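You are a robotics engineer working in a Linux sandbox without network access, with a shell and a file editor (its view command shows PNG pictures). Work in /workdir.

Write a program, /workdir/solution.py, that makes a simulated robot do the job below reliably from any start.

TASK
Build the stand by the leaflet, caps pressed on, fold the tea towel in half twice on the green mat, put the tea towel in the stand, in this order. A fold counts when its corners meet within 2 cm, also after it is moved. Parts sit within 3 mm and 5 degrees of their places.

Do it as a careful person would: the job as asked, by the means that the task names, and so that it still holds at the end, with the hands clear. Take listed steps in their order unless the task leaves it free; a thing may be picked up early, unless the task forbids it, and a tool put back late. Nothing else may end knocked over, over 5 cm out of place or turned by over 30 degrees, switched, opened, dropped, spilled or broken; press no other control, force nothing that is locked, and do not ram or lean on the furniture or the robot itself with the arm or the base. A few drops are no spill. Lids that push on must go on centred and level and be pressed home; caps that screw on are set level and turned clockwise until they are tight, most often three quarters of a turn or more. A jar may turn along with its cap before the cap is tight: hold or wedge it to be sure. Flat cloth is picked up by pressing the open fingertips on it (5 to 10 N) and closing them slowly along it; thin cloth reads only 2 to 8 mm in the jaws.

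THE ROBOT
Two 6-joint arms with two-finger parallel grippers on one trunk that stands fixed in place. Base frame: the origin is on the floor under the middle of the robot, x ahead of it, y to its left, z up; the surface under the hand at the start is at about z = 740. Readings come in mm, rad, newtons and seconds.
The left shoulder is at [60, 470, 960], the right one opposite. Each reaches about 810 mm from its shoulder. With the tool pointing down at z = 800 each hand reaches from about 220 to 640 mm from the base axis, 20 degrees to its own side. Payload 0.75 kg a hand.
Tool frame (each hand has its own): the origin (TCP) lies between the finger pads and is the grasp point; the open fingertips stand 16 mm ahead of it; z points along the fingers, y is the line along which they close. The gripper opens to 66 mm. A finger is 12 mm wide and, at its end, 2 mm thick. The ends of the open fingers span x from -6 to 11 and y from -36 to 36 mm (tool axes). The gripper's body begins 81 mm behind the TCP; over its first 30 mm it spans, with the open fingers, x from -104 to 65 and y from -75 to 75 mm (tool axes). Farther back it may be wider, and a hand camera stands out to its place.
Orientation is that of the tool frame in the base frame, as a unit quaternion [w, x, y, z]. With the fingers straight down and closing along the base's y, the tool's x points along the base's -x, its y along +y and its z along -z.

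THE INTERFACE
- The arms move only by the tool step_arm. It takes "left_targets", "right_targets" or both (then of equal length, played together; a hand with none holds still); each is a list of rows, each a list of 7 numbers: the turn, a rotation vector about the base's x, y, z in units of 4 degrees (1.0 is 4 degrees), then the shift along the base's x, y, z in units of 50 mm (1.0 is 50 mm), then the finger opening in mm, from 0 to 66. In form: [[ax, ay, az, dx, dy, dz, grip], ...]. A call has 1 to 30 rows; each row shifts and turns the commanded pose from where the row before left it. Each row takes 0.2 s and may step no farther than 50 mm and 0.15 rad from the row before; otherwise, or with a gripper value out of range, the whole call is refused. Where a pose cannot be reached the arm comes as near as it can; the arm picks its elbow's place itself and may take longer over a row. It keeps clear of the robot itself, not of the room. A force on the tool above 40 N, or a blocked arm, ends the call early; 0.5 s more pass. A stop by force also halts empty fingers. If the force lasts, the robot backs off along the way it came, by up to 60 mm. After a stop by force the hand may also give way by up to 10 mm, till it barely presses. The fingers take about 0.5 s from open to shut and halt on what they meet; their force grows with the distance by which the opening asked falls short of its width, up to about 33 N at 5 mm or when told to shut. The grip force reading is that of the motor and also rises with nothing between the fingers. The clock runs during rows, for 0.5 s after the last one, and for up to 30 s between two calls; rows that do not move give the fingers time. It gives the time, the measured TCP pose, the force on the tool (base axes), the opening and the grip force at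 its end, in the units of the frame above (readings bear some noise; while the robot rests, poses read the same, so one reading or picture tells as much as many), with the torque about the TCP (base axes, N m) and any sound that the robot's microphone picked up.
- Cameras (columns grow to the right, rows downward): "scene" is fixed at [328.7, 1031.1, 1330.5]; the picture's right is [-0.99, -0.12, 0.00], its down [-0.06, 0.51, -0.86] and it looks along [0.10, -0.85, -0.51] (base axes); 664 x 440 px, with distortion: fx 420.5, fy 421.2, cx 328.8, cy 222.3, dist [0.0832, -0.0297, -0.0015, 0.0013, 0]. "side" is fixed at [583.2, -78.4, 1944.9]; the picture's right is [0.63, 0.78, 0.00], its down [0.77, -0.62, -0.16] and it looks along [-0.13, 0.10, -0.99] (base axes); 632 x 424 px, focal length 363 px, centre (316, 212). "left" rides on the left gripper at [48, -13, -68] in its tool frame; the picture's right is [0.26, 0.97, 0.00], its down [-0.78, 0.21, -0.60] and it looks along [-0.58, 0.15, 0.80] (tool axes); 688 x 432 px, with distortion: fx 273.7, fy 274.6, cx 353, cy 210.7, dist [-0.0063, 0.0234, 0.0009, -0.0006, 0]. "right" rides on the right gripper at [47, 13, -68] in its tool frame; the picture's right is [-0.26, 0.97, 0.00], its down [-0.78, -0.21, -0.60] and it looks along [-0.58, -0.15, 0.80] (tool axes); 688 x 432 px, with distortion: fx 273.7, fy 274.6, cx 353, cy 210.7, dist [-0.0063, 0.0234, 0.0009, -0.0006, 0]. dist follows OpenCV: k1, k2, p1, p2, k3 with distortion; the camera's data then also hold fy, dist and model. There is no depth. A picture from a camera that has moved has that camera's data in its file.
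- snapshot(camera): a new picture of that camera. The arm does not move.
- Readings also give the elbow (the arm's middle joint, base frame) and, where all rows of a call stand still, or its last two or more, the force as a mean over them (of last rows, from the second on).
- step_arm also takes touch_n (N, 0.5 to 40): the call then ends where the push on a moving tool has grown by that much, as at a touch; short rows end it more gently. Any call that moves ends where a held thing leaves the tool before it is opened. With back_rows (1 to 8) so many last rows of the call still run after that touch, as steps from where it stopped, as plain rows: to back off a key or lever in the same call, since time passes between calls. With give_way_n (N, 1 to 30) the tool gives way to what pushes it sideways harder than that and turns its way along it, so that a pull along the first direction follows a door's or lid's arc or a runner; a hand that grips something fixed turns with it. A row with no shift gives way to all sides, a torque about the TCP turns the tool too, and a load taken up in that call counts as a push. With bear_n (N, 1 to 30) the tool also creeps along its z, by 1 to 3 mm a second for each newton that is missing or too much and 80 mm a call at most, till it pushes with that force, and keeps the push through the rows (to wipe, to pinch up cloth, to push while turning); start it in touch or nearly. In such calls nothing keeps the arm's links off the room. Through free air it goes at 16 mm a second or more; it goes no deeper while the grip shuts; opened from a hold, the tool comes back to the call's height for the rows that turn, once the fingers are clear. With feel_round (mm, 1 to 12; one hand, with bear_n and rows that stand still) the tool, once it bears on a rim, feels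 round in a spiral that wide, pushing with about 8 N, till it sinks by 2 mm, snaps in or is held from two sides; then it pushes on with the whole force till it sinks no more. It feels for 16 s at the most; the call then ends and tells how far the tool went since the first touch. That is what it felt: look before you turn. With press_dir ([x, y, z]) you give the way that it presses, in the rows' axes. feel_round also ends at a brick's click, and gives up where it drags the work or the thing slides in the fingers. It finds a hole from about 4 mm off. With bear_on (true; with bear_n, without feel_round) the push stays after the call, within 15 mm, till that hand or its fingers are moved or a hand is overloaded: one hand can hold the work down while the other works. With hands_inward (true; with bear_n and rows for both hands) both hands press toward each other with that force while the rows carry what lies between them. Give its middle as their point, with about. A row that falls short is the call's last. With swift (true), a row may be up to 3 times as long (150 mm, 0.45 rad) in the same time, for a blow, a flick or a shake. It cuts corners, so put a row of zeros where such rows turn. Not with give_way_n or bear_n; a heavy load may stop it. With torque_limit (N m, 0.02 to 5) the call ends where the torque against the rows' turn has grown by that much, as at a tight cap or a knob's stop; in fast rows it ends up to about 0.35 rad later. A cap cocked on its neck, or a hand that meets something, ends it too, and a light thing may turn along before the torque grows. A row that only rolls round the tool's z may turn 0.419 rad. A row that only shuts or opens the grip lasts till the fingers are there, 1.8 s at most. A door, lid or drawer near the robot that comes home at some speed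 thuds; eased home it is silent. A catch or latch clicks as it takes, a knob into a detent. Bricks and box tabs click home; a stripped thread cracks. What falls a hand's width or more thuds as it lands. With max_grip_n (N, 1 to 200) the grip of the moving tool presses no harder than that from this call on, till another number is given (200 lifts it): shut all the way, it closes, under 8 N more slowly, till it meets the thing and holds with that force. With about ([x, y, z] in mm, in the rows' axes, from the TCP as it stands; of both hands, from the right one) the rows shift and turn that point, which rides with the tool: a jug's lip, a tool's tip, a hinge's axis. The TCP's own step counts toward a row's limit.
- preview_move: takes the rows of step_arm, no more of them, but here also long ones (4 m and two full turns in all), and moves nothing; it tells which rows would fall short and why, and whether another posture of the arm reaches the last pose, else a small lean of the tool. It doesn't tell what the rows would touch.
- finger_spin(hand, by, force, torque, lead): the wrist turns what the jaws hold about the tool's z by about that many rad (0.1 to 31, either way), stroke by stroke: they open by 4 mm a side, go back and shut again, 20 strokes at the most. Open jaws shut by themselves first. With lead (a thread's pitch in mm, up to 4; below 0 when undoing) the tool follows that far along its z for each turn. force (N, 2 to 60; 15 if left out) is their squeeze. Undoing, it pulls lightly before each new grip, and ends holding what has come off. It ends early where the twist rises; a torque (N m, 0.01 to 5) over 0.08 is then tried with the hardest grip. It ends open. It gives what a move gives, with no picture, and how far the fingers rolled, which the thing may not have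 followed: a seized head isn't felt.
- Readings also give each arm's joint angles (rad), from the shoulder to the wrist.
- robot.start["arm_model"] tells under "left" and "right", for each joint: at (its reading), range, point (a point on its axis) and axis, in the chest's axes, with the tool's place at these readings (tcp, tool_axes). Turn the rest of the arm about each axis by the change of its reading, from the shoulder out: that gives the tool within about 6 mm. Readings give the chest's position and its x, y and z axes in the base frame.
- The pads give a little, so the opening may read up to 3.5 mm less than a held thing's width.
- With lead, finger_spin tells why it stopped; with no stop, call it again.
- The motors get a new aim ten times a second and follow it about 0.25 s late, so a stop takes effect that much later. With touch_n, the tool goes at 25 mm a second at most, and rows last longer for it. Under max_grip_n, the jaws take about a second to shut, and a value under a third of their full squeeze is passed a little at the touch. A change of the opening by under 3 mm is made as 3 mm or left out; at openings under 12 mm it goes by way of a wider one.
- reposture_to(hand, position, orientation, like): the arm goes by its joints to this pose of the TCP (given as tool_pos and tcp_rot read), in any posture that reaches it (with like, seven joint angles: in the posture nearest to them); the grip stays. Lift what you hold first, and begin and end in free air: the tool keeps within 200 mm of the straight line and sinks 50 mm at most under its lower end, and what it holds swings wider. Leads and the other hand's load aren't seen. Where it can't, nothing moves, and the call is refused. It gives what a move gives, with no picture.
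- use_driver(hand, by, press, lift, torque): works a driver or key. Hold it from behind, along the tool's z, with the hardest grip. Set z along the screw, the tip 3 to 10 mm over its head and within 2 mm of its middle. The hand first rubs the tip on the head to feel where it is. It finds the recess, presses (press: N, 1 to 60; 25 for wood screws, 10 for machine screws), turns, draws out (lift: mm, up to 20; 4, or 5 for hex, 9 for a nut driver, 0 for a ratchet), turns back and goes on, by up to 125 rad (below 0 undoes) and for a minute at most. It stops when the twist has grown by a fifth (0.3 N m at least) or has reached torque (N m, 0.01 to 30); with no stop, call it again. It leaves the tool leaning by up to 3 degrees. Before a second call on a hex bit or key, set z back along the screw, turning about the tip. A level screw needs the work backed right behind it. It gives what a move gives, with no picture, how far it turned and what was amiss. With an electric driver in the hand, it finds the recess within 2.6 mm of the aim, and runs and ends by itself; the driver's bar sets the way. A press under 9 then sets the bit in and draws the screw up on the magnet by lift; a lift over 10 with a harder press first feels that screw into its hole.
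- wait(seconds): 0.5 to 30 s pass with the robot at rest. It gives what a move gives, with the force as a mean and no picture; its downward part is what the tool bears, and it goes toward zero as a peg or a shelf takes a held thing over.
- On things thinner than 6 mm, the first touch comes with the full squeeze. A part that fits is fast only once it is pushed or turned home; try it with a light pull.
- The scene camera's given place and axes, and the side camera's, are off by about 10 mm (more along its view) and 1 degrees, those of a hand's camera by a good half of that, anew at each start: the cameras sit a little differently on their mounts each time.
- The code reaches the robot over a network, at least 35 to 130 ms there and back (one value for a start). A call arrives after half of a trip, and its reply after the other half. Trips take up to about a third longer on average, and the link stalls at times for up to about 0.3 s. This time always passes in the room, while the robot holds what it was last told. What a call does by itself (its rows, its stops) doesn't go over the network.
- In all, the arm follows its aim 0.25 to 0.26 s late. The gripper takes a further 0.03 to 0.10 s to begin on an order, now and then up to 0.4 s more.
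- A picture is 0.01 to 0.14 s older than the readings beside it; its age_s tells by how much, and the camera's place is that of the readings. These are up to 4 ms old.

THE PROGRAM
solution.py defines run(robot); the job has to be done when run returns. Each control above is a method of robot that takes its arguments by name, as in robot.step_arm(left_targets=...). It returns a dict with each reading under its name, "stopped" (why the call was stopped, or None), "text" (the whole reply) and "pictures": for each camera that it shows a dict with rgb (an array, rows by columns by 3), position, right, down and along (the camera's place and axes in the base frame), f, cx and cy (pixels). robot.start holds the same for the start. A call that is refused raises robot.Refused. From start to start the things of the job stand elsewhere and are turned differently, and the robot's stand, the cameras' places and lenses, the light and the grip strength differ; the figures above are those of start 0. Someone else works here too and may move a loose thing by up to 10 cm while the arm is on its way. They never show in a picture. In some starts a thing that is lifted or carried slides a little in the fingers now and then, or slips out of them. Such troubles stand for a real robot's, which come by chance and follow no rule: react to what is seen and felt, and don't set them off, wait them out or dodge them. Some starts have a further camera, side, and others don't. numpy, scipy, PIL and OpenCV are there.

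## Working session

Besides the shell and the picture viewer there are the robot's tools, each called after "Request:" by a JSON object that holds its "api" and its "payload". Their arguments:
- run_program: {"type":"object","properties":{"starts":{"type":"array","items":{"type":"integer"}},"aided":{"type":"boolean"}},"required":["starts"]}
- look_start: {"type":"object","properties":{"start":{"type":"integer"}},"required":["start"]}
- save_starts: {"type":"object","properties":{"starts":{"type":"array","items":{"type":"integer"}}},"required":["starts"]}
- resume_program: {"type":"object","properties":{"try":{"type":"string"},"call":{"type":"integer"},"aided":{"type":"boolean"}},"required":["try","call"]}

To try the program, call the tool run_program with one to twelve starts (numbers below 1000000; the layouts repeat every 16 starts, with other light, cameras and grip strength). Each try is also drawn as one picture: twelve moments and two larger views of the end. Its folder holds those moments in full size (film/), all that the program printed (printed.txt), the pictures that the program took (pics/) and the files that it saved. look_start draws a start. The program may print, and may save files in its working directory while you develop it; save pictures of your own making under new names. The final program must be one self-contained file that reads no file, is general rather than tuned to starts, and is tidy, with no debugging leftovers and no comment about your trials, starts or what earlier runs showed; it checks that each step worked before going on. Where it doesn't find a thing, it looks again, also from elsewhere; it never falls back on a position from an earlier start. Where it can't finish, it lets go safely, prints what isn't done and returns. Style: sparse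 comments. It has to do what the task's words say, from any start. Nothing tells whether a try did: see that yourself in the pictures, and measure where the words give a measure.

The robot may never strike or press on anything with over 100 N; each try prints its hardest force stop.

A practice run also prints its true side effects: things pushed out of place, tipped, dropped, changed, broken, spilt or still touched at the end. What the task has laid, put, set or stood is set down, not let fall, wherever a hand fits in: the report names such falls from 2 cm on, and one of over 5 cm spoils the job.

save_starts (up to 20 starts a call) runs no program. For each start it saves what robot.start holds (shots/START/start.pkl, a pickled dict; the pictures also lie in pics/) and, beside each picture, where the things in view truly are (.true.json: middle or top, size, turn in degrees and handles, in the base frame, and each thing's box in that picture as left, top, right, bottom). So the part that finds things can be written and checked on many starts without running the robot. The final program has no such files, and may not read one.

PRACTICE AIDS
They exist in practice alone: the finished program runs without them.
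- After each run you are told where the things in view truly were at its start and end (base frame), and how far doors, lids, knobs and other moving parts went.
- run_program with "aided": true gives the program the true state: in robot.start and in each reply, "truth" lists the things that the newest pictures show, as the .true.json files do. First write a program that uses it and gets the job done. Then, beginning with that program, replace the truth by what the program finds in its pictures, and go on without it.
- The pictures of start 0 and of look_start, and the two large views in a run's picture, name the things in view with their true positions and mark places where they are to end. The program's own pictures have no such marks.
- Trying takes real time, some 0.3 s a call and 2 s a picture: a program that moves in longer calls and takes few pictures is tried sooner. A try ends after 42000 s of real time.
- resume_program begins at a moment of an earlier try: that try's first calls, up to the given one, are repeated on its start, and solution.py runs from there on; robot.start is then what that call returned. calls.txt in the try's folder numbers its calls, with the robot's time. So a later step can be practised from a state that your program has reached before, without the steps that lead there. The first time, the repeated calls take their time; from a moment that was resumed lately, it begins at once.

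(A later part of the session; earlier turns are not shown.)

```bash
cd /workdir; mkdir -p dev; cat > dev/summ.py <<'E'
import json,pickle,glob
for s in range(16):
    d=pickle.load(open(f'shots/{s}/start.pkl','rb'))
    print('==',s,list(d['pictures']), d['left_tool_pos'],d['right_tool_pos'],d['chest position'])
    for c in ('scene','side'):
        if c in d['pictures']:
            p=d['pictures'][c]; print('  ',c,p['position'],p['along'],p['f'],p['rgb'].shape)
    p=d['pictures']['left']; print('   left',p['f'],p['cx'],p['cy'],p['dist'],p['rgb'].shape)
    seen={}
    for f in glob.glob(f'shots/{s}/pics/*.true.json'):
        for t in json.load(open(f))['things']:
            k=(t['name'],tuple(t.get('centre',t.get('top'))))
            seen[k]=t
    for k in sorted(seen):
        t=seen[k]
        print('    ',t['name'],t.get('centre',t.get('top')),t.get('size'),t.get('yaw'),t.get('corners',''))
E
python3 dev/summ.py
```

```text
== 0 ['scene', 'right', 'left', 'side'] [323.1, 142.9, 1042.7] [275.0, -89.0, 1069.3] [0.1, 0.1, 960.1]
   scene [ 328.7 1031.1 1330.5] [ 0.099  -0.8528 -0.5129] 420.5 (440, 664, 3)
   side [ 583.2  -78.4 1944.9] [-0.1285  0.1032 -0.9863] 362.8 (424, 632, 3)
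   left 273.7 353.0 210.7 [-0.0063  0.0234  0.0009 -0.0006  0.    ] (432, 688, 3)
     dowel cap [514.0, 295.0, 758.0] [24.0, 24.0, 19.0] -160.0 
     dowel cap [628.0, 310.0, 758.0] [24.0, 24.0, 19.0] -46.0 
     green mat [485.0, 30.0, 740.0] [480.0, 340.0] -90.0 
     long slat [328.0, 432.0, 754.0] [280.0, 18.0, 11.0] -87.0 
     long slat [371.0, 435.0, 754.0] [280.0, 18.0, 11.0] -87.0 
     long slat [414.0, 437.0, 754.0] [280.0, 18.0, 11.0] -87.0 
     long slat [457.0, 440.0, 754.0] [280.0, 18.0, 11.0] -87.0 
     price board [499.0, -344.0, 778.0] [220.0, 18.0, 53.0] -98.0 
     short slat [497.0, 482.0, 754.0] [220.0, 18.0, 11.0] -87.0 
     short slat [540.0, 484.0, 754.0] [220.0, 18.0, 11.0] -87.0 
     short slat [583.0, 486.0, 754.0] [220.0, 18.0, 11.0] -87.0 
     short slat [628.0, 520.0, 754.0] [220.0, 18.0, 11.0] 86.0 
     stand [499.0, -344.0, 752.0] [180.0, 240.0] -98.0 
     stand [499.0, -344.0, 779.0] [226.0, 286.0, 79.0] -98.0 
     tea towel [433.0, 32.0, 741.0] None None [[262.0, -134.0, 733.0], [532.0, -190.0, 741.0], [599.0, 205.0, 741.0], [327.0, 261.0, 741.0]]
== 1 ['scene', 'right', 'left', 'side'] [287.5, 23.1, 1052.3] [376.7, -334.9, 1063.9] [-0.1, 0.1, 960.2]
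   scene [-121.1  775.1 1280.9] [ 0.5624 -0.6775 -0.474 ] 501.3 (440, 664, 3)
   side [ 645.8 -197.2 2288. ] [-0.0963  0.1113 -0.9891] 557.5 (424, 632, 3)
   left 273.7 353.0 210.7 [-0.0063  0.0234  0.0009 -0.0006  0.    ] (432, 688, 3)
     dowel cap [470.0, 206.0, 759.0] [24.0, 24.0, 19.0] -132.0 
     dowel cap [596.0, 245.0, 759.0] [24.0, 24.0, 19.0] -10.0 
     green mat [435.0, -70.0, 740.0] [480.0, 340.0] -90.0 
     long slat [296.0, 313.0, 755.0] [280.0, 18.0, 11.0] -88.0 
     long slat [339.0, 314.0, 755.0] [280.0, 18.0, 11.0] -88.0 
     long slat [381.0, 316.0, 755.0] [280.0, 18.0, 11.0] -88.0 
     long slat [424.0, 317.0, 755.0] [280.0, 18.0, 11.0] -88.0 
     price board [416.0, -447.0, 778.0] [220.0, 18.0, 53.0] -88.0 
     short slat [466.0, 358.0, 755.0] [220.0, 18.0, 11.0] -88.0 
     short slat [554.0, 219.0, 755.0] [220.0, 18.0, 11.0] -89.0 
     short slat [638.0, 433.0, 745.0] [220.0, 18.0, 11.0] -80.0 
     short slat [746.0, 321.0, 745.0] [220.0, 18.0, 11.0] 77.0 
     stand [416.0, -447.0, 752.0] [180.0, 240.0] -88.0 
     stand [416.0, -447.0, 779.0] [226.0, 286.0, 79.0] -88.0 
     tea towel [420.0, -58.0, 741.0] None None [[224.0, 101.0, 741.0], [339.0, -283.0, 741.0], [607.0, -213.0, 741.0], [492.0, 171.0, 740.0]]
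== 2 ['scene', 'right', 'left', 'side'] [344.0, 78.8, 1004.8] [395.5, -265.6, 1051.7] [0.0, -0.1, 959.8]
   scene [ -40.3  865.5 1127. ] [ 0.56   -0.7681 -0.3105] 581.3 (440, 664, 3)
   side [ 612.8  -65.2 1944.8] [-0.1807  0.0413 -0.9827] 521.4 (424, 632, 3)
   left 273.7 353.0 210.7 [-0.0063  0.0234  0.0009 -0.0006  0.    ] (432, 688, 3)
     dowel cap [547.0, 194.0, 758.0] [24.0, 24.0, 19.0] 164.0 
     dowel cap [609.0, 207.0, 758.0] [24.0, 24.0, 19.0] 115.0 
     green mat [485.0, -70.0, 740.0] [480.0, 340.0] -90.0 
     long slat [317.0, 219.0, 754.0] [280.0, 18.0, 11.0] 80.0 
     long slat [376.0, 346.0, 754.0] [280.0, 18.0, 11.0] -91.0 
     long slat [419.0, 346.0, 754.0] [280.0, 18.0, 11.0] -91.0 
     long slat [462.0, 345.0, 754.0] [280.0, 18.0, 11.0] -91.0 
     price board [503.0, -452.0, 778.0] [220.0, 18.0, 53.0] -92.0 
     short slat [505.0, 384.0, 754.0] [220.0, 18.0, 11.0] -91.0 
     short slat [548.0, 384.0, 754.0] [220.0, 18.0, 11.0] -91.0 
     short slat [628.0, 419.0, 754.0] [220.0, 18.0, 11.0] -96.0 
     short slat [716.0, 313.0, 745.0] [220.0, 18.0, 11.0] 92.0 
     slat board [483.0, 345.0, 744.0] [320.0, 330.0, 9.0] -91.0 
     stand [503.0, -452.0, 752.0] [180.0, 240.0] -92.0 
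     stand [503.0, -452.0, 779.0] [226.0, 286.0, 79.0] -92.0 
     tea towel [490.0, -91.0, 741.0] None None [[287.0, 60.0, 741.0], [418.0, -320.0, 741.0], [683.0, -240.0, 745.0], [553.0, 140.0, 741.0]]
== 3 ['scene', 'right', 'left', 'side'] [332.0, 121.7, 1017.3] [275.9, -85.7, 1047.1] [-0.1, 0.1, 960.0]
   scene [ 342.  -850.4 1308.5] [ 0.0345  0.8411 -0.5398] 507.1 (440, 664, 3)
   side [-482.5 1302.5 1862.6] [ 0.4926 -0.6405 -0.5891] 582.5 (424, 632, 3)
   left 273.7 353.0 210.7 [-0.0063  0.0234  0.0009 -0.0006  0.    ] (432, 688, 3)
     dowel cap [459.0, 288.0, 758.0] [24.0, 24.0, 19.0] 162.0 
     dowel cap [674.0, 352.0, 749.0] [24.0, 24.0, 19.0] -136.0 
     green mat [435.0, 30.0, 740.0] [480.0, 340.0] -90.0 
     long slat [285.0, 445.0, 754.0] [280.0, 18.0, 11.0] -90.0 
     long slat [328.0, 445.0, 754.0] [280.0, 18.0, 11.0] -90.0 
     long slat [371.0, 445.0, 754.0] [280.0, 18.0, 11.0] -90.0 
     long slat [413.0, 445.0, 754.0] [280.0, 18.0, 11.0] -90.0 
     price board [405.0, -316.0, 778.0] [220.0, 18.0, 53.0] -94.0 
     short slat [456.0, 485.0, 754.0] [220.0, 18.0, 11.0] -90.0 
     short slat [499.0, 485.0, 754.0] [220.0, 18.0, 11.0] -90.0 
     short slat [542.0, 485.0, 754.0] [220.0, 18.0, 11.0] -90.0 
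     short slat [621.0, 513.0, 751.0] [220.0, 18.0, 11.0] -103.0 
     slat board [435.0, 445.0, 744.0] [320.0, 330.0, 9.0] -90.0 
     stand [405.0, -316.0, 752.0] [180.0, 240.0] -94.0 
     stand [405.0, -316.0, 779.0] [226.0, 286.0, 79.0] -94.0 
     tea towel [377.0, 69.0, 740.0] None None [[210.0, -77.0, 705.0], [453.0, -162.0, 741.0], [559.0, 224.0, 741.0], [295.0, 304.0, 760.0]]
== 4 ['scene', 'right', 'left', 'side'] [329.6, 128.1, 998.9] [337.9, -100.4, 1039.1] [-0.0, 0.0, 960.0]
   scene [ 321.5 -869.8 1185.7] [ 0.0942  0.9072 -0.41  ] 531.2 (440, 664, 3)
   side [ 163.2   28.3 1893. ] [ 0.2615  0.0485 -0.964 ] 538.3 (424, 632, 3)
   left 273.7 353.0 210.7 [-0.0063  0.0234  0.0009 -0.0006  0.    ] (432, 688, 3)
     dowel cap [518.0, 356.0, 758.0] [24.0, 24.0, 19.0] 86.0 
     dowel cap [741.0, 383.0, 749.0] [24.0, 24.0, 19.0] -113.0 
     green mat [435.0, 30.0, 740.0] [480.0, 340.0] -90.0 
     long slat [283.0, 462.0, 754.0] [280.0, 18.0, 11.0] -87.0 
     long slat [326.0, 464.0, 754.0] [280.0, 18.0, 11.0] -87.0 
     long slat [368.0, 467.0, 754.0] [280.0, 18.0, 11.0] -87.0 
     long slat [411.0, 469.0, 754.0] [280.0, 18.0, 11.0] -87.0 
     price board [430.0, -313.0, 778.0] [220.0, 18.0, 53.0] -94.0 
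     short slat [452.0, 511.0, 754.0] [220.0, 18.0, 11.0] -87.0 
     short slat [494.0, 514.0, 754.0] [220.0, 18.0, 11.0] -87.0 
     short slat [537.0, 516.0, 754.0] [220.0, 18.0, 11.0] -87.0 
     short slat [580.0, 518.0, 754.0] [220.0, 18.0, 11.0] -87.0 
     slat board [433.0, 470.0, 744.0] [320.0, 330.0, 9.0] -87.0 
     stand [430.0, -313.0, 752.0] [180.0, 240.0] -94.0 
     stand [430.0, -313.0, 779.0] [226.0, 286.0, 79.0] -94.0 
     tea towel [420.0, 69.0, 741.0] None None [[259.0, 263.0, 741.0], [296.0, -135.0, 741.0], [572.0, -121.0, 741.0], [535.0, 279.0, 741.0]]
== 5 ['scene', 'right', 'left', 'side'] [384.4, 633.1, 1020.9] [324.2, -264.1, 1040.3] [0.0, -0.1, 959.9]
   scene [-294.  1123.  1351.7] [ 0.5425 -0.7572 -0.3639] 582.8 (440, 664, 3)
   side [ 179.8 -181.2 1947.8] [ 0.2469  0.0922 -0.9646] 518.9 (424, 632, 3)
   left 273.7 353.0 210.7 [-0.0063  0.0234  0.0009 -0.0006  0.    ] (432, 688, 3)
     dowel cap [534.0, 192.0, 758.0] [24.0, 24.0, 19.0] -89.0 
     dowel cap [708.0, 175.0, 749.0] [24.0, 24.0, 19.0] 138.0 
     green mat [485.0, -120.0, 740.0] [480.0, 340.0] -90.0 
     long slat [338.0, 315.0, 754.0] [280.0, 18.0, 11.0] -89.0 
     long slat [380.0, 316.0, 754.0] [280.0, 18.0, 11.0] -89.0 
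     long slat [423.0, 316.0, 754.0] [280.0, 18.0, 11.0] -89.0 
     long slat [466.0, 317.0, 754.0] [280.0, 18.0, 11.0] -89.0 
     price board [500.0, -488.0, 778.0] [220.0, 18.0, 53.0] -97.0 
     short slat [508.0, 357.0, 754.0] [220.0, 18.0, 11.0] -89.0 
     short slat [551.0, 358.0, 754.0] [220.0, 18.0, 11.0] -89.0 
     short slat [594.0, 358.0, 754.0] [220.0, 18.0, 11.0] -89.0 
     short slat [723.0, 323.0, 751.0] [220.0, 18.0, 11.0] 159.0 
     slat board [488.0, 317.0, 744.0] [320.0, 330.0, 9.0] -89.0 
     stand [500.0, -488.0, 752.0] [180.0, 240.0] -97.0 
     stand [500.0, -488.0, 779.0] [226.0, 286.0, 79.0] -97.0 
     tea towel [446.0, -78.0, 741.0] None None [[257.0, -220.0, 727.0], [515.0, -311.0, 741.0], [633.0, 72.0, 741.0], [371.0, 160.0, 753.0]]
== 6 ['scene', 'right', 'left', 'side'] [310.5, 171.1, 1075.5] [275.7, -86.0, 1087.6] [-0.2, -0.0, 960.1]
   scene [  42.1 -845.6 1201.5] [ 0.4765  0.7871 -0.3916] 582.8 (440, 664, 3)
   side [ 134.5   57.5 1935.7] [ 0.2505  0.0116 -0.9681] 546.5 (424, 632, 3)
   left 273.7 353.0 210.7 [-0.0063  0.0234  0.0009 -0.0006  0.    ] (432, 688, 3)
     dowel cap [503.0, 283.0, 751.0] [24.0, 24.0, 19.0] 13.0 
     dowel cap [606.0, 349.0, 758.0] [24.0, 24.0, 19.0] -93.0 
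     green mat [435.0, 30.0, 740.0] [480.0, 340.0] -90.0 
     long slat [296.0, 456.0, 754.0] [280.0, 18.0, 11.0] -89.0 
     long slat [339.0, 457.0, 754.0] [280.0, 18.0, 11.0] -89.0 
     long slat [382.0, 378.0, 754.0] [280.0, 18.0, 11.0] 90.0 
     long slat [424.0, 458.0, 754.0] [280.0, 18.0, 11.0] -89.0 
     price board [431.0, -323.0, 778.0] [220.0, 18.0, 53.0] -76.0 
     short slat [467.0, 499.0, 754.0] [220.0, 18.0, 11.0] -89.0 
     short slat [513.0, 545.0, 754.0] [220.0, 18.0, 11.0] 90.0 
     short slat [552.0, 500.0, 754.0] [220.0, 18.0, 11.0] -89.0 
     short slat [674.0, 524.0, 745.0] [220.0, 18.0, 11.0] 80.0 
     stand [431.0, -323.0, 752.0] [180.0, 240.0] -76.0 
     stand [431.0, -323.0, 779.0] [226.0, 286.0, 79.0] -76.0 
     tea towel [361.0, 25.0, 740.0] None None [[213.0, -147.0, 708.0], [467.0, -194.0, 741.0], [520.0, 204.0, 741.0], [247.0, 251.0, 741.0]]
== 7 ['scene', 'right', 'left', 'side'] [284.7, 48.4, 1041.2] [327.2, -260.5, 1068.4] [-0.0, 0.1, 960.2]
   scene [   34.7 -1026.1  1096.5] [ 0.5059  0.8297 -0.2357] 582.8 (440, 664, 3)
   side [ 564.1  -81.  1966.3] [-0.1142 -0.0207 -0.9932] 515.6 (424, 632, 3)
   left 273.7 353.0 210.7 [-0.0063  0.0234  0.0009 -0.0006  0.    ] (432, 688, 3)
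     dowel cap [508.0, 181.0, 758.0] [24.0, 24.0, 19.0] -2.0 
     dowel cap [688.0, 157.0, 749.0] [24.0, 24.0, 19.0] 123.0 
     green mat [435.0, -120.0, 740.0] [480.0, 340.0] -90.0 
     long slat [282.0, 308.0, 754.0] [280.0, 18.0, 11.0] -89.0 
     long slat [325.0, 309.0, 754.0] [280.0, 18.0, 11.0] -89.0 
     long slat [368.0, 309.0, 754.0] [280.0, 18.0, 11.0] -89.0 
     long slat [411.0, 310.0, 754.0] [280.0, 18.0, 11.0] -89.0 
     price board [449.0, -460.0, 778.0] [220.0, 18.0, 53.0] -70.0 
     short slat [453.0, 350.0, 754.0] [220.0, 18.0, 11.0] -89.0 
     short slat [496.0, 351.0, 754.0] [220.0, 18.0, 11.0] -89.0 
     short slat [539.0, 351.0, 754.0] [220.0, 18.0, 11.0] -89.0 
     short slat [745.0, 324.0, 745.0] [220.0, 18.0, 11.0] -96.0 
     slat board [432.0, 310.0, 744.0] [320.0, 330.0, 9.0] -89.0 
     stand [449.0, -460.0, 752.0] [180.0, 240.0] -70.0 
     stand [449.0, -460.0, 779.0] [226.0, 286.0, 79.0] -70.0 
     tea towel [411.0, -118.0, 741.0] None None [[229.0, -273.0, 741.0], [496.0, -346.0, 741.0], [588.0, 44.0, 741.0], [320.0, 117.0, 741.0]]
== 8 ['scene', 'right', 'left', 'side'] [325.3, 139.9, 1039.7] [316.6, -157.5, 1062.7] [-0.1, -0.1, 959.9]
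   scene [ 284.4 -966.6 1129.1] [ 0.1881  0.9256 -0.3285] 536.3 (440, 664, 3)
   side [ 199.9  -47.7 1905.7] [ 0.2485  0.0406 -0.9678] 477.4 (424, 632, 3)
   left 273.7 353.0 210.7 [-0.0063  0.0234  0.0009 -0.0006  0.    ] (432, 688, 3)
     dowel cap [480.0, 270.0, 758.0] [24.0, 24.0, 19.0] -90.0 
     dowel cap [523.0, 274.0, 758.0] [24.0, 24.0, 19.0] 10.0 
     green mat [435.0, -20.0, 740.0] [480.0, 340.0] -90.0 
     long slat [285.0, 395.0, 754.0] [280.0, 18.0, 11.0] -90.0 
     long slat [328.0, 395.0, 754.0] [280.0, 18.0, 11.0] -90.0 
     long slat [413.0, 395.0, 754.0] [280.0, 18.0, 11.0] -90.0 
     long slat [731.0, 380.0, 745.0] [280.0, 18.0, 11.0] 57.0 
     price board [429.0, -386.0, 778.0] [220.0, 18.0, 53.0] -69.0 
     short slat [456.0, 435.0, 754.0] [220.0, 18.0, 11.0] -90.0 
     short slat [500.0, 463.0, 754.0] [220.0, 18.0, 11.0] -95.0 
     short slat [542.0, 435.0, 754.0] [220.0, 18.0, 11.0] -90.0 
     short slat [585.0, 435.0, 754.0] [220.0, 18.0, 11.0] -90.0 
     slat board [435.0, 395.0, 744.0] [320.0, 330.0, 9.0] -90.0 
     stand [429.0, -386.0, 752.0] [180.0, 240.0] -69.0 
     stand [429.0, -386.0, 779.0] [226.0, 286.0, 79.0] -69.0 
     tea towel [408.0, -51.0, 741.0] None None [[208.0, 103.0, 737.0], [332.0, -279.0, 741.0], [599.0, -202.0, 741.0], [474.0, 179.0, 741.0]]
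== 9 ['scene', 'right', 'left', 'side'] [398.0, 124.0, 965.3] [374.5, -279.4, 1059.8] [0.0, 0.0, 960.0]
   scene [  66.2 1194.4 1456.1] [ 0.3685 -0.8006 -0.4725] 582.8 (440, 664, 3)
   side [ 192.1  208.6 1883.6] [ 0.2374 -0.1623 -0.9578] 454.6 (424, 632, 3)
   left 273.7 353.0 210.7 [-0.0063  0.0234  0.0009 -0.0006  0.    ] (432, 688, 3)
     dowel cap [548.0, 357.0, 758.0] [24.0, 24.0, 19.0] 177.0 
     dowel cap [642.0, 241.0, 758.0] [24.0, 24.0, 19.0] -170.0 
     green mat [485.0, -20.0, 740.0] [480.0, 340.0] -90.0 
     long slat [338.0, 394.0, 754.0] [280.0, 18.0, 11.0] -93.0 
     long slat [381.0, 392.0, 754.0] [280.0, 18.0, 11.0] -93.0 
     long slat [423.0, 390.0, 754.0] [280.0, 18.0, 11.0] -93.0 
     long slat [466.0, 388.0, 754.0] [280.0, 18.0, 11.0] -93.0 
     price board [501.0, -383.0, 778.0] [220.0, 18.0, 53.0] -77.0 
     short slat [511.0, 426.0, 754.0] [220.0, 18.0, 11.0] -93.0 
     short slat [596.0, 421.0, 754.0] [220.0, 18.0, 11.0] -93.0 
     short slat [639.0, 419.0, 754.0] [220.0, 18.0, 11.0] -93.0 
     short slat [754.0, 363.0, 745.0] [220.0, 18.0, 11.0] 103.0 
     slat board [488.0, 387.0, 744.0] [320.0, 330.0, 9.0] -93.0 
     stand [501.0, -383.0, 752.0] [180.0, 240.0] -77.0 
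     stand [501.0, -383.0, 779.0] [226.0, 286.0, 79.0] -77.0 
     tea towel [525.0, -4.0, 741.0] None None [[364.0, 190.0, 741.0], [401.0, -208.0, 741.0], [677.0, -194.0, 741.0], [640.0, 206.0, 741.0]]
== 10 ['scene', 'right', 'left', 'side'] [387.3, 154.3, 966.1] [387.4, -224.4, 1032.4] [0.1, -0.1, 959.9]
   scene [ 137.  -951.8 1238.9] [ 0.3205  0.8508 -0.4165] 582.8 (440, 664, 3)
   side [ 285.7  -72.1 1984.9] [ 0.1787  0.1104 -0.9777] 539.3 (424, 632, 3)
   left 273.7 353.0 210.7 [-0.0063  0.0234  0.0009 -0.0006  0.    ] (432, 688, 3)
     dowel cap [480.0, 270.0, 758.0] [24.0, 24.0, 19.0] -90.0 
     dowel cap [655.0, 333.0, 749.0] [24.0, 24.0, 19.0] 128.0 
     green mat [435.0, -20.0, 740.0] [480.0, 340.0] -90.0 
     long slat [285.0, 395.0, 754.0] [280.0, 18.0, 11.0] -90.0 
     long slat [328.0, 395.0, 754.0] [280.0, 18.0, 11.0] -90.0 
     long slat [371.0, 395.0, 754.0] [280.0, 18.0, 11.0] -90.0 
     long slat [413.0, 395.0, 754.0] [280.0, 18.0, 11.0] -90.0 
     price board [441.0, -409.0, 778.0] [220.0, 18.0, 53.0] -89.0 
     short slat [456.0, 435.0, 754.0] [220.0, 18.0, 11.0] -90.0 
     short slat [499.0, 435.0, 754.0] [220.0, 18.0, 11.0] -90.0 
     short slat [630.0, 238.0, 753.0] [220.0, 18.0, 11.0] -7.0 
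     short slat [728.0, 476.0, 745.0] [220.0, 18.0, 11.0] -80.0 
     slat board [435.0, 395.0, 744.0] [320.0, 330.0, 9.0] -90.0 
     stand [441.0, -409.0, 752.0] [180.0, 240.0] -89.0 
     stand [441.0, -409.0, 779.0] [226.0, 286.0, 79.0] -89.0 
     tea towel [415.0, -22.0, 741.0] None None [[251.0, 170.0, 741.0], [294.0, -228.0, 741.0], [570.0, -210.0, 741.0], [528.0, 189.0, 741.0]]
== 11 ['scene', 'right', 'left', 'side'] [325.6, 138.4, 1011.9] [333.4, -114.5, 1023.8] [-0.1, 0.0, 959.9]
   scene [ 265.2 -853.6 1201.3] [ 0.2092  0.8858 -0.4141] 562.2 (440, 664, 3)
   side [ 183.3  -38.8 1893.4] [ 0.2376  0.0997 -0.9662] 543.5 (424, 632, 3)
   left 273.7 353.0 210.7 [-0.0063  0.0234  0.0009 -0.0006  0.    ] (432, 688, 3)
     dowel cap [578.0, 361.0, 758.0] [24.0, 24.0, 19.0] 63.0 
     dowel cap [614.0, 301.0, 749.0] [24.0, 24.0, 19.0] -111.0 
     green mat [435.0, 30.0, 740.0] [480.0, 340.0] -90.0 
     long slat [307.0, 431.0, 754.0] [280.0, 18.0, 11.0] -80.0 
     long slat [349.0, 439.0, 754.0] [280.0, 18.0, 11.0] -80.0 
     long slat [391.0, 447.0, 754.0] [280.0, 18.0, 11.0] -80.0 
     long slat [433.0, 455.0, 754.0] [280.0, 18.0, 11.0] -80.0 
     price board [446.0, -311.0, 778.0] [220.0, 18.0, 53.0] -92.0 
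     short slat [468.0, 502.0, 754.0] [220.0, 18.0, 11.0] -80.0 
     short slat [510.0, 510.0, 754.0] [220.0, 18.0, 11.0] -80.0 
     short slat [552.0, 517.0, 754.0] [220.0, 18.0, 11.0] -80.0 
     short slat [639.0, 470.0, 751.0] [220.0, 18.0, 11.0] -72.0 
     slat board [454.0, 459.0, 744.0] [320.0, 330.0, 9.0] -80.0 
     stand [446.0, -311.0, 752.0] [180.0, 240.0] -92.0 
     stand [446.0, -311.0, 779.0] [226.0, 286.0, 79.0] -92.0 
     tea towel [456.0, 2.0, 741.0] None None [[274.0, 176.0, 741.0], [357.0, -210.0, 762.0], [629.0, -169.0, 741.0], [547.0, 223.0, 741.0]]
== 12 ['scene', 'right', 'left', 'side'] [345.1, 75.4, 1030.2] [356.0, -218.5, 1059.6] [-0.1, 0.1, 960.0]
   scene [  64.9 -927.7 1275.2] [ 0.4724  0.7277 -0.4973] 582.8 (440, 664, 3)
   side [ 653.    60.9 1940.9] [-0.194  -0.1224 -0.9733] 393.1 (424, 632, 3)
   left 273.7 353.0 210.7 [-0.0063  0.0234  0.0009 -0.0006  0.    ] (432, 688, 3)
     dowel cap [575.0, 238.0, 758.0] [24.0, 24.0, 19.0] -51.0 
     dowel cap [651.0, 239.0, 758.0] [24.0, 24.0, 19.0] 46.0 
     green mat [485.0, -70.0, 740.0] [480.0, 340.0] -90.0 
     long slat [315.0, 302.0, 745.0] [280.0, 18.0, 11.0] 96.0 
     long slat [391.0, 348.0, 754.0] [280.0, 18.0, 11.0] -82.0 
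     long slat [434.0, 354.0, 754.0] [280.0, 18.0, 11.0] -82.0 
     long slat [476.0, 360.0, 754.0] [280.0, 18.0, 11.0] -82.0 
     price board [481.0, -457.0, 778.0] [220.0, 18.0, 53.0] -79.0 
     short slat [513.0, 406.0, 754.0] [220.0, 18.0, 11.0] -82.0 
     short slat [555.0, 412.0, 754.0] [220.0, 18.0, 11.0] -82.0 
     short slat [597.0, 418.0, 754.0] [220.0, 18.0, 11.0] -82.0 
     short slat [680.0, 393.0, 751.0] [220.0, 18.0, 11.0] -69.0 
     slat board [497.0, 363.0, 744.0] [320.0, 330.0, 9.0] -82.0 
     stand [481.0, -457.0, 752.0] [180.0, 240.0] -79.0 
     stand [481.0, -457.0, 779.0] [226.0, 286.0, 79.0] -79.0 
     tea towel [481.0, -37.0, 741.0] None None [[288.0, -178.0, 741.0], [550.0, -270.0, 741.0], [668.0, 111.0, 741.0], [408.0, 201.0, 757.0]]
== 13 ['scene', 'right', 'left', 'side'] [322.7, 145.2, 1029.0] [332.5, -117.9, 1031.0] [-0.2, -0.1, 959.9]
   scene [ 292.9 -856.1 1334. ] [ 0.1349  0.8197 -0.5567] 517.3 (440, 664, 3)
   side [ 673.7  182.5 1934.3] [-0.2428 -0.0998 -0.9649] 398.2 (424, 632, 3)
   left 273.7 353.0 210.7 [-0.0063  0.0234  0.0009 -0.0006  0.    ] (432, 688, 3)
     dowel cap [452.0, 323.0, 758.0] [24.0, 24.0, 19.0] -36.0 
     dowel cap [568.0, 324.0, 758.0] [24.0, 24.0, 19.0] 119.0 
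     green mat [435.0, 30.0, 740.0] [480.0, 340.0] -90.0 
     long slat [281.0, 477.0, 754.0] [280.0, 18.0, 11.0] -93.0 
     long slat [324.0, 475.0, 754.0] [280.0, 18.0, 11.0] -93.0 
     long slat [367.0, 472.0, 754.0] [280.0, 18.0, 11.0] -93.0 
     long slat [409.0, 470.0, 754.0] [280.0, 18.0, 11.0] -93.0 
     price board [410.0, -343.0, 778.0] [220.0, 18.0, 53.0] -89.0 
     short slat [497.0, 506.0, 754.0] [220.0, 18.0, 11.0] -93.0 
     short slat [539.0, 504.0, 754.0] [220.0, 18.0, 11.0] -93.0 
     short slat [582.0, 502.0, 754.0] [220.0, 18.0, 11.0] -93.0 
     short slat [746.0, 437.0, 745.0] [220.0, 18.0, 11.0] 68.0 
     slat board [431.0, 469.0, 744.0] [320.0, 330.0, 9.0] -93.0 
     stand [410.0, -343.0, 752.0] [180.0, 240.0] -89.0 
     stand [410.0, -343.0, 779.0] [226.0, 286.0, 79.0] -89.0 
     tea towel [412.0, -16.0, 741.0] None None [[233.0, 162.0, 741.0], [308.0, -231.0, 742.0], [582.0, -190.0, 741.0], [507.0, 205.0, 741.0]]
== 14 ['scene', 'right', 'left', 'side'] [336.8, 108.6, 1027.3] [344.6, -235.9, 1048.0] [-0.2, -0.1, 960.1]
   scene [ 251.2 1063.3 1103. ] [ 0.2082 -0.9325 -0.295 ] 582.8 (440, 664, 3)
   side [ 840.4  224.9 2237.4] [-0.2777 -0.1399 -0.9504] 582.5 (424, 632, 3)
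   left 273.7 353.0 210.7 [-0.0063  0.0234  0.0009 -0.0006  0.    ] (432, 688, 3)
     dowel cap [503.0, 300.0, 758.0] [24.0, 24.0, 19.0] 128.0 
     dowel cap [581.0, 303.0, 758.0] [24.0, 24.0, 19.0] -156.0 
     green mat [435.0, -20.0, 740.0] [480.0, 340.0] -90.0 
     long slat [308.0, 405.0, 755.0] [280.0, 18.0, 11.0] -89.0 
     long slat [351.0, 406.0, 754.0] [280.0, 18.0, 11.0] -90.0 
     long slat [394.0, 351.0, 754.0] [280.0, 18.0, 11.0] -89.0 
     long slat [436.0, 406.0, 754.0] [280.0, 18.0, 11.0] -90.0 
     price board [426.0, -362.0, 778.0] [220.0, 18.0, 53.0] -79.0 
     short slat [479.0, 447.0, 754.0] [220.0, 18.0, 11.0] -90.0 
     short slat [521.0, 447.0, 754.0] [220.0, 18.0, 11.0] -90.0 
     short slat [564.0, 448.0, 754.0] [220.0, 18.0, 11.0] -90.0 
     short slat [603.0, 493.0, 754.0] [220.0, 18.0, 11.0] -91.0 
     slat board [458.0, 407.0, 744.0] [320.0, 330.0, 9.0] -90.0 
     stand [426.0, -362.0, 752.0] [180.0, 240.0] -79.0 
     stand [426.0, -362.0, 779.0] [226.0, 286.0, 79.0] -79.0 
     tea towel [418.0, 38.0, 741.0] None None [[246.0, -128.0, 741.0], [517.0, -184.0, 741.0], [583.0, 211.0, 741.0], [313.0, 266.0, 750.0]]
== 15 ['scene', 'right', 'left', 'side'] [272.0, 98.1, 1069.7] [331.7, -121.4, 1042.4] [-0.1, 0.0, 960.0]
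   scene [  38.6 -836.6 1314.9] [ 0.5162  0.6974 -0.4972] 582.8 (440, 664, 3)
   side [ 525.8  118.4 1968.3] [-0.0766 -0.0752 -0.9942] 361.3 (424, 632, 3)
   left 273.7 353.0 210.7 [-0.0063  0.0234  0.0009 -0.0006  0.    ] (432, 688, 3)
     dowel cap [540.0, 296.0, 758.0] [24.0, 24.0, 19.0] -163.0 
     dowel cap [734.0, 379.0, 749.0] [24.0, 24.0, 19.0] -129.0 
     green mat [485.0, 30.0, 740.0] [480.0, 340.0] -90.0 
     long slat [344.0, 441.0, 754.0] [280.0, 18.0, 11.0] -88.0 
     long slat [387.0, 443.0, 754.0] [280.0, 18.0, 11.0] -88.0 
     long slat [429.0, 444.0, 754.0] [280.0, 18.0, 11.0] -88.0 
     long slat [472.0, 445.0, 754.0] [280.0, 18.0, 11.0] -88.0 
     price board [499.0, -368.0, 778.0] [220.0, 18.0, 53.0] -113.0 
     short slat [514.0, 486.0, 754.0] [220.0, 18.0, 11.0] -88.0 
     short slat [557.0, 487.0, 754.0] [220.0, 18.0, 11.0] -88.0 
     short slat [604.0, 345.0, 754.0] [220.0, 18.0, 11.0] -86.0 
     short slat [642.0, 490.0, 754.0] [220.0, 18.0, 11.0] -88.0 
     stand [499.0, -368.0, 752.0] [180.0, 240.0] -113.0 
     stand [499.0, -368.0, 779.0] [226.0, 286.0, 79.0] -113.0 
     tea towel [481.0, -11.0, 741.0] None None [[316.0, -185.0, 741.0], [590.0, -229.0, 741.0], [640.0, 169.0, 741.0], [366.0, 214.0, 741.0]]
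```

```bash
cd /workdir; cat > dev/mont.py <<'E'
import pickle,cv2,numpy as np,sys
cam=sys.argv[1]; ss=[int(a) for a in sys.argv[3:]]
ims=[]
for s in ss:
    d=pickle.load(open(f'shots/{s}/start.pkl','rb'))
    im=d['pictures'][cam]['rgb'][:,:,::-1].copy()
    cv2.putText(im,str(s),(5,20),0,0.7,(0,255,255),2)
    ims.append(im)
while len(ims)%2: ims.append(ims[0]*0)
rows=[np.hstack(ims[i:i+2]) for i in range(0,len(ims),2)]
cv2.imwrite(sys.argv[2],np.vstack(rows))
E
mkdir -p view; python3 dev/mont.py scene view/a.png 0 1 2 3 4 5; python3 dev/mont.py side view/b.png 0 1 2 3 4 5; python3 dev/mont.py left view/c.png 0 1 2 3 4 5
```

```text
(no output)
```

View /workdir/view/a.png

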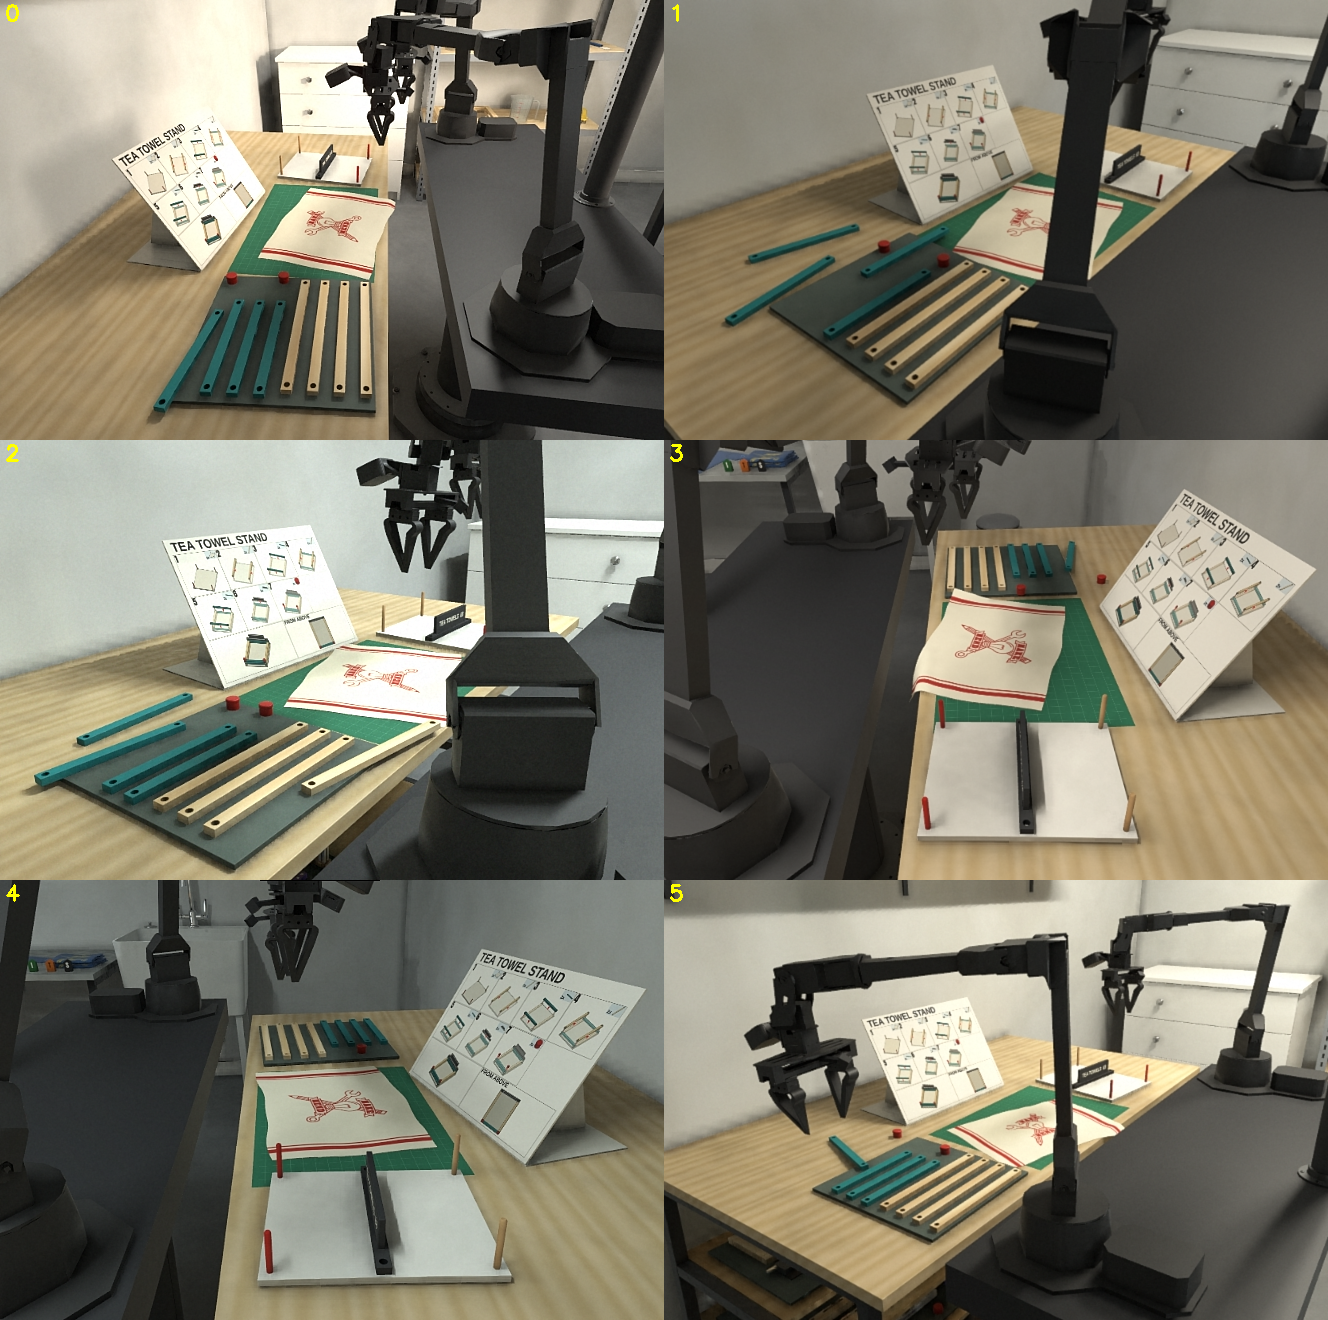

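View /workdir/view/b.png

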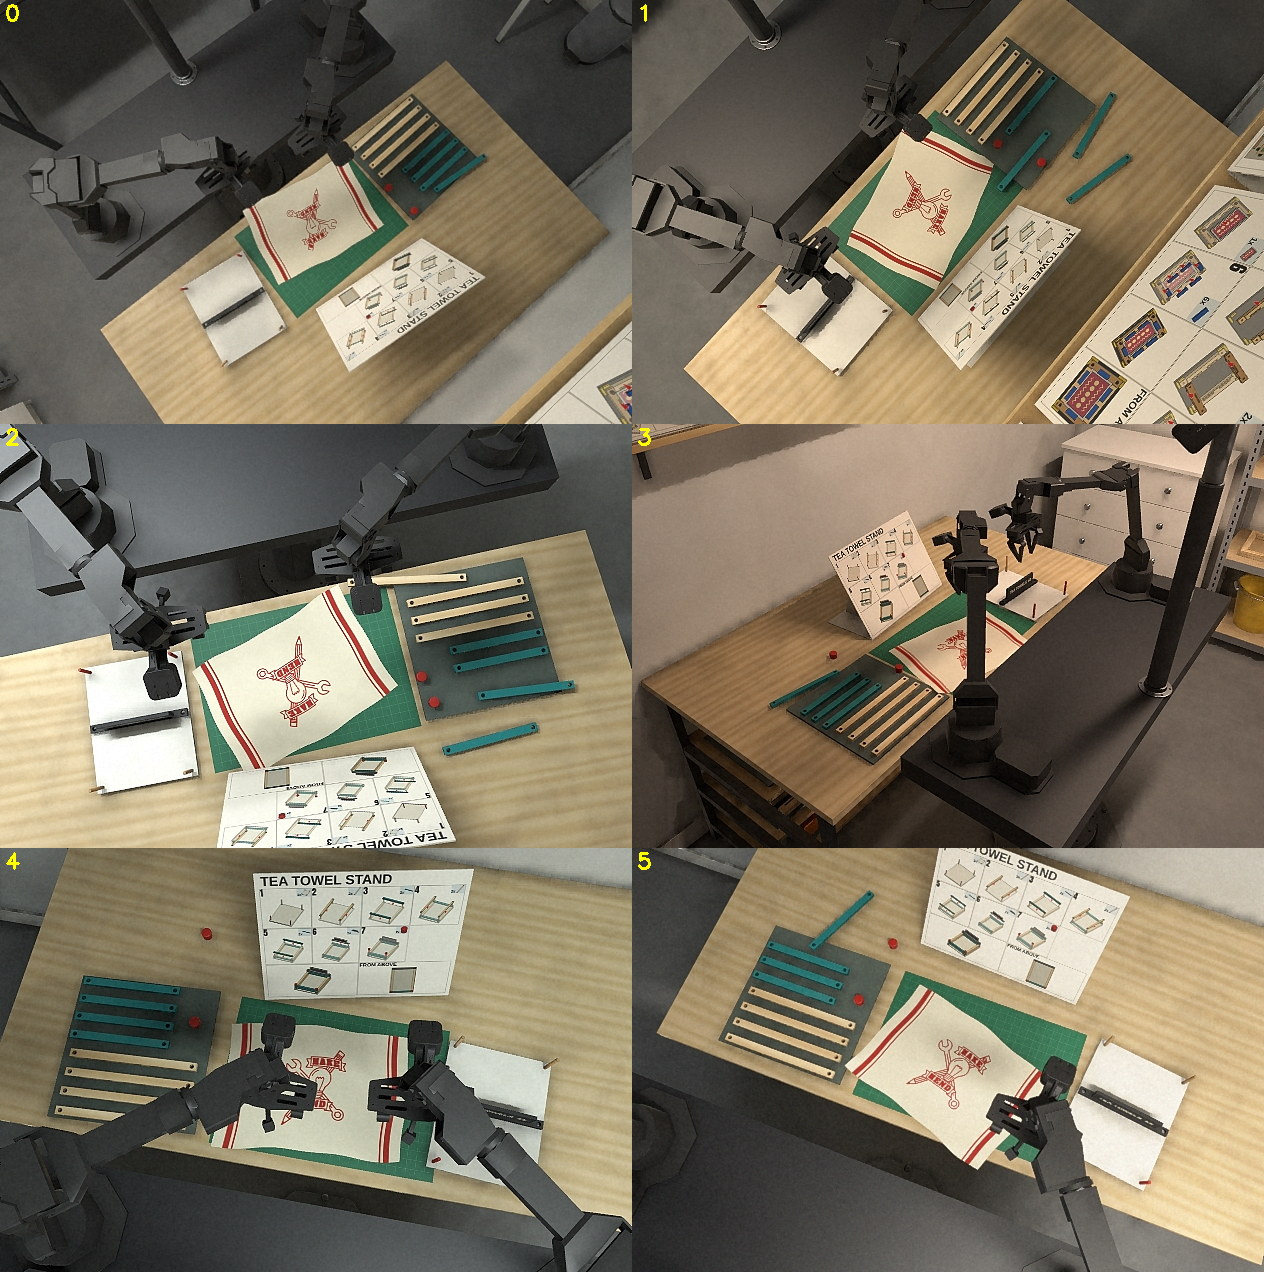

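View /workdir/view/c.png

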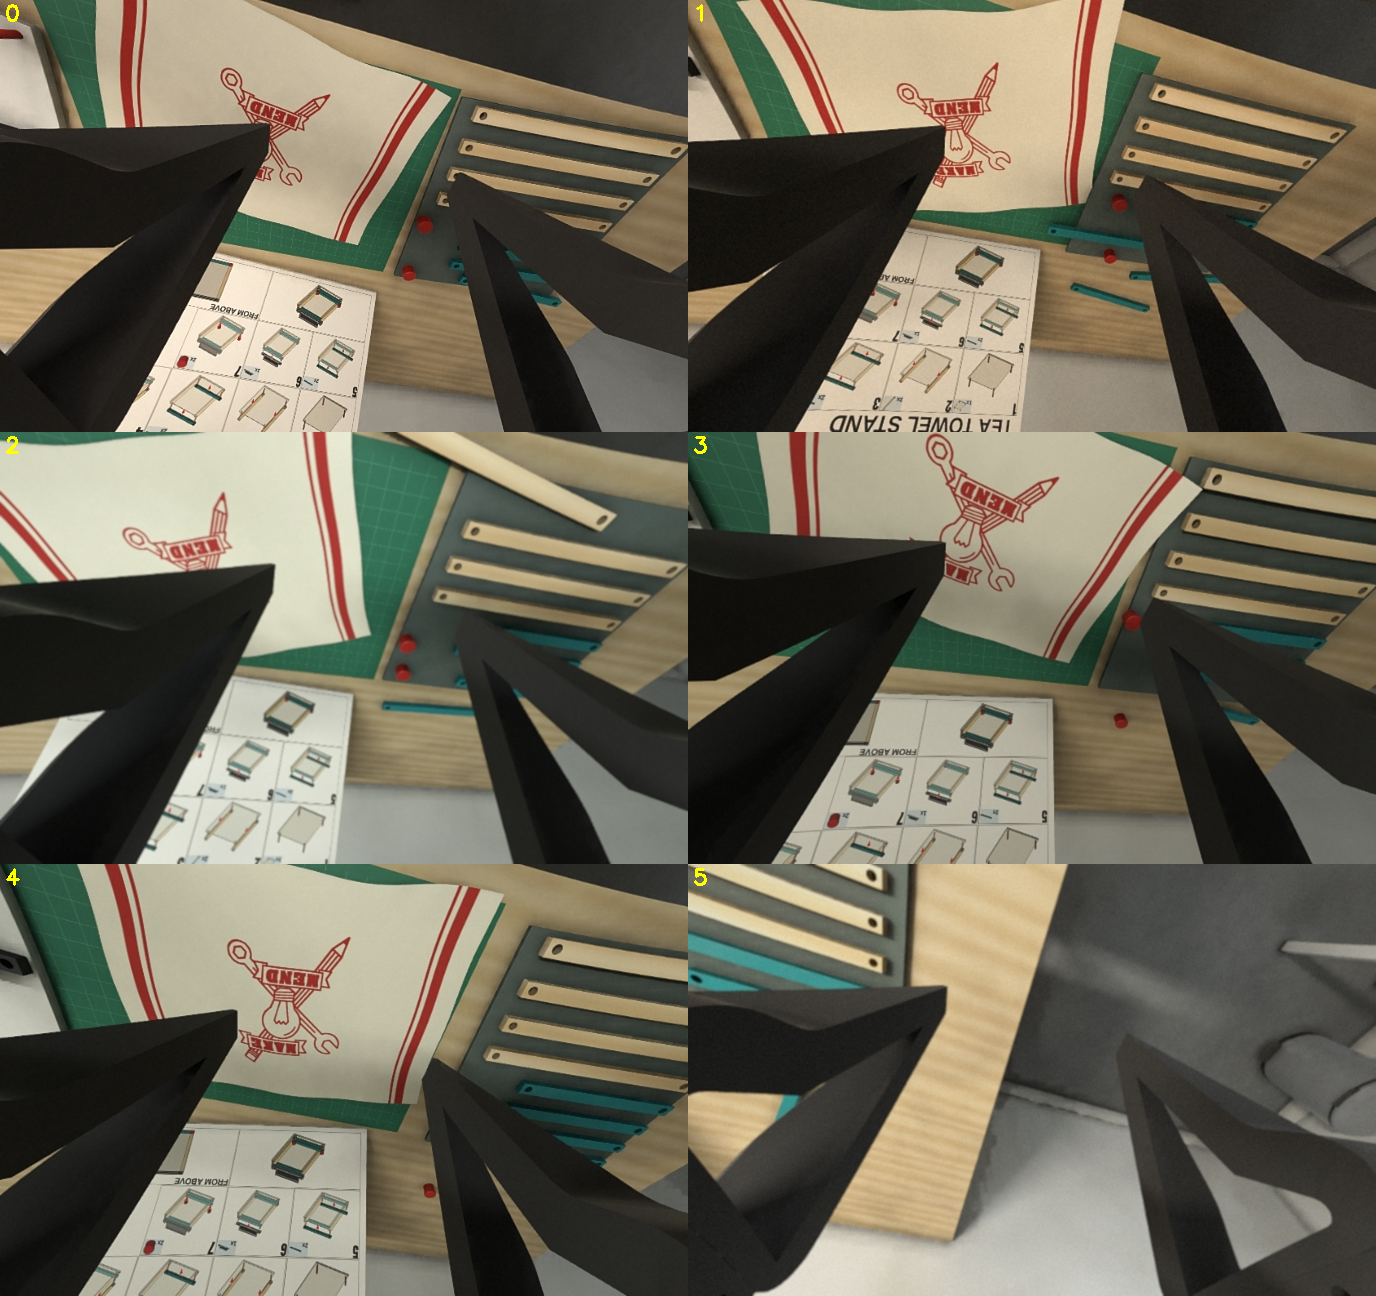

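```bash
cd /workdir; python3 dev/mont.py side view/b.png 6 7 8 9 10 11 12 13 14 15; python3 -c "
import cv2
a=cv2.imread('view/b.png'); h=a.shape[0]//5
import numpy as np
cv2.imwrite('view/b.png',a)"
cat > solution.py <<'E'
import numpy as np
from scipy.spatial.transform import Rotation as Rot

def pose(r, h):
    q = r[h + '_tcp_rot']
    return np.array(r[h + '_tool_pos']), Rot.from_quat([q[1], q[2], q[3], q[0]])

def run(robot):
    r = robot.start
    cmd = {h: pose(r, h) for h in ('left', 'right')}
    def go(h, p, R, g=66):
        p0, R0 = cmd[h]
        d = np.array(p) - p0
        rv = (R * R0.inv()).as_rotvec()
        n = int(max(1, np.ceil(np.linalg.norm(d) / 40), np.ceil(np.linalg.norm(rv) / 0.14)))
        row = list(np.degrees(rv) / 4 / n) + list(d / 50 / n) + [g]
        r = robot.step_arm(**{h + '_targets': [row] * n})
        cmd[h] = (np.array(p, float), R)
        print(h, p, r['text'], list(r['pictures']))
        return r
    down = Rot.from_matrix([[-1, 0, 0], [0, 1, 0], [0, 0, -1]])
    go('right', [350, -450, 1050], down)
    for p in ([560, -40, 1000], [600, -40, 960], [600, 120, 960]):
        go('left', p, Rot.from_euler('y', -10, degrees=True) * down)
        robot.snapshot(camera='left')
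    go('left', [420, 430, 950], down)
    robot.snapshot(camera='left')
    go('right', [500, -340, 950], down)
    robot.snapshot(camera='right')
    go('right', [500, -340, 870], down)
    robot.snapshot(camera='right')
E
```

```text
(no output)
```

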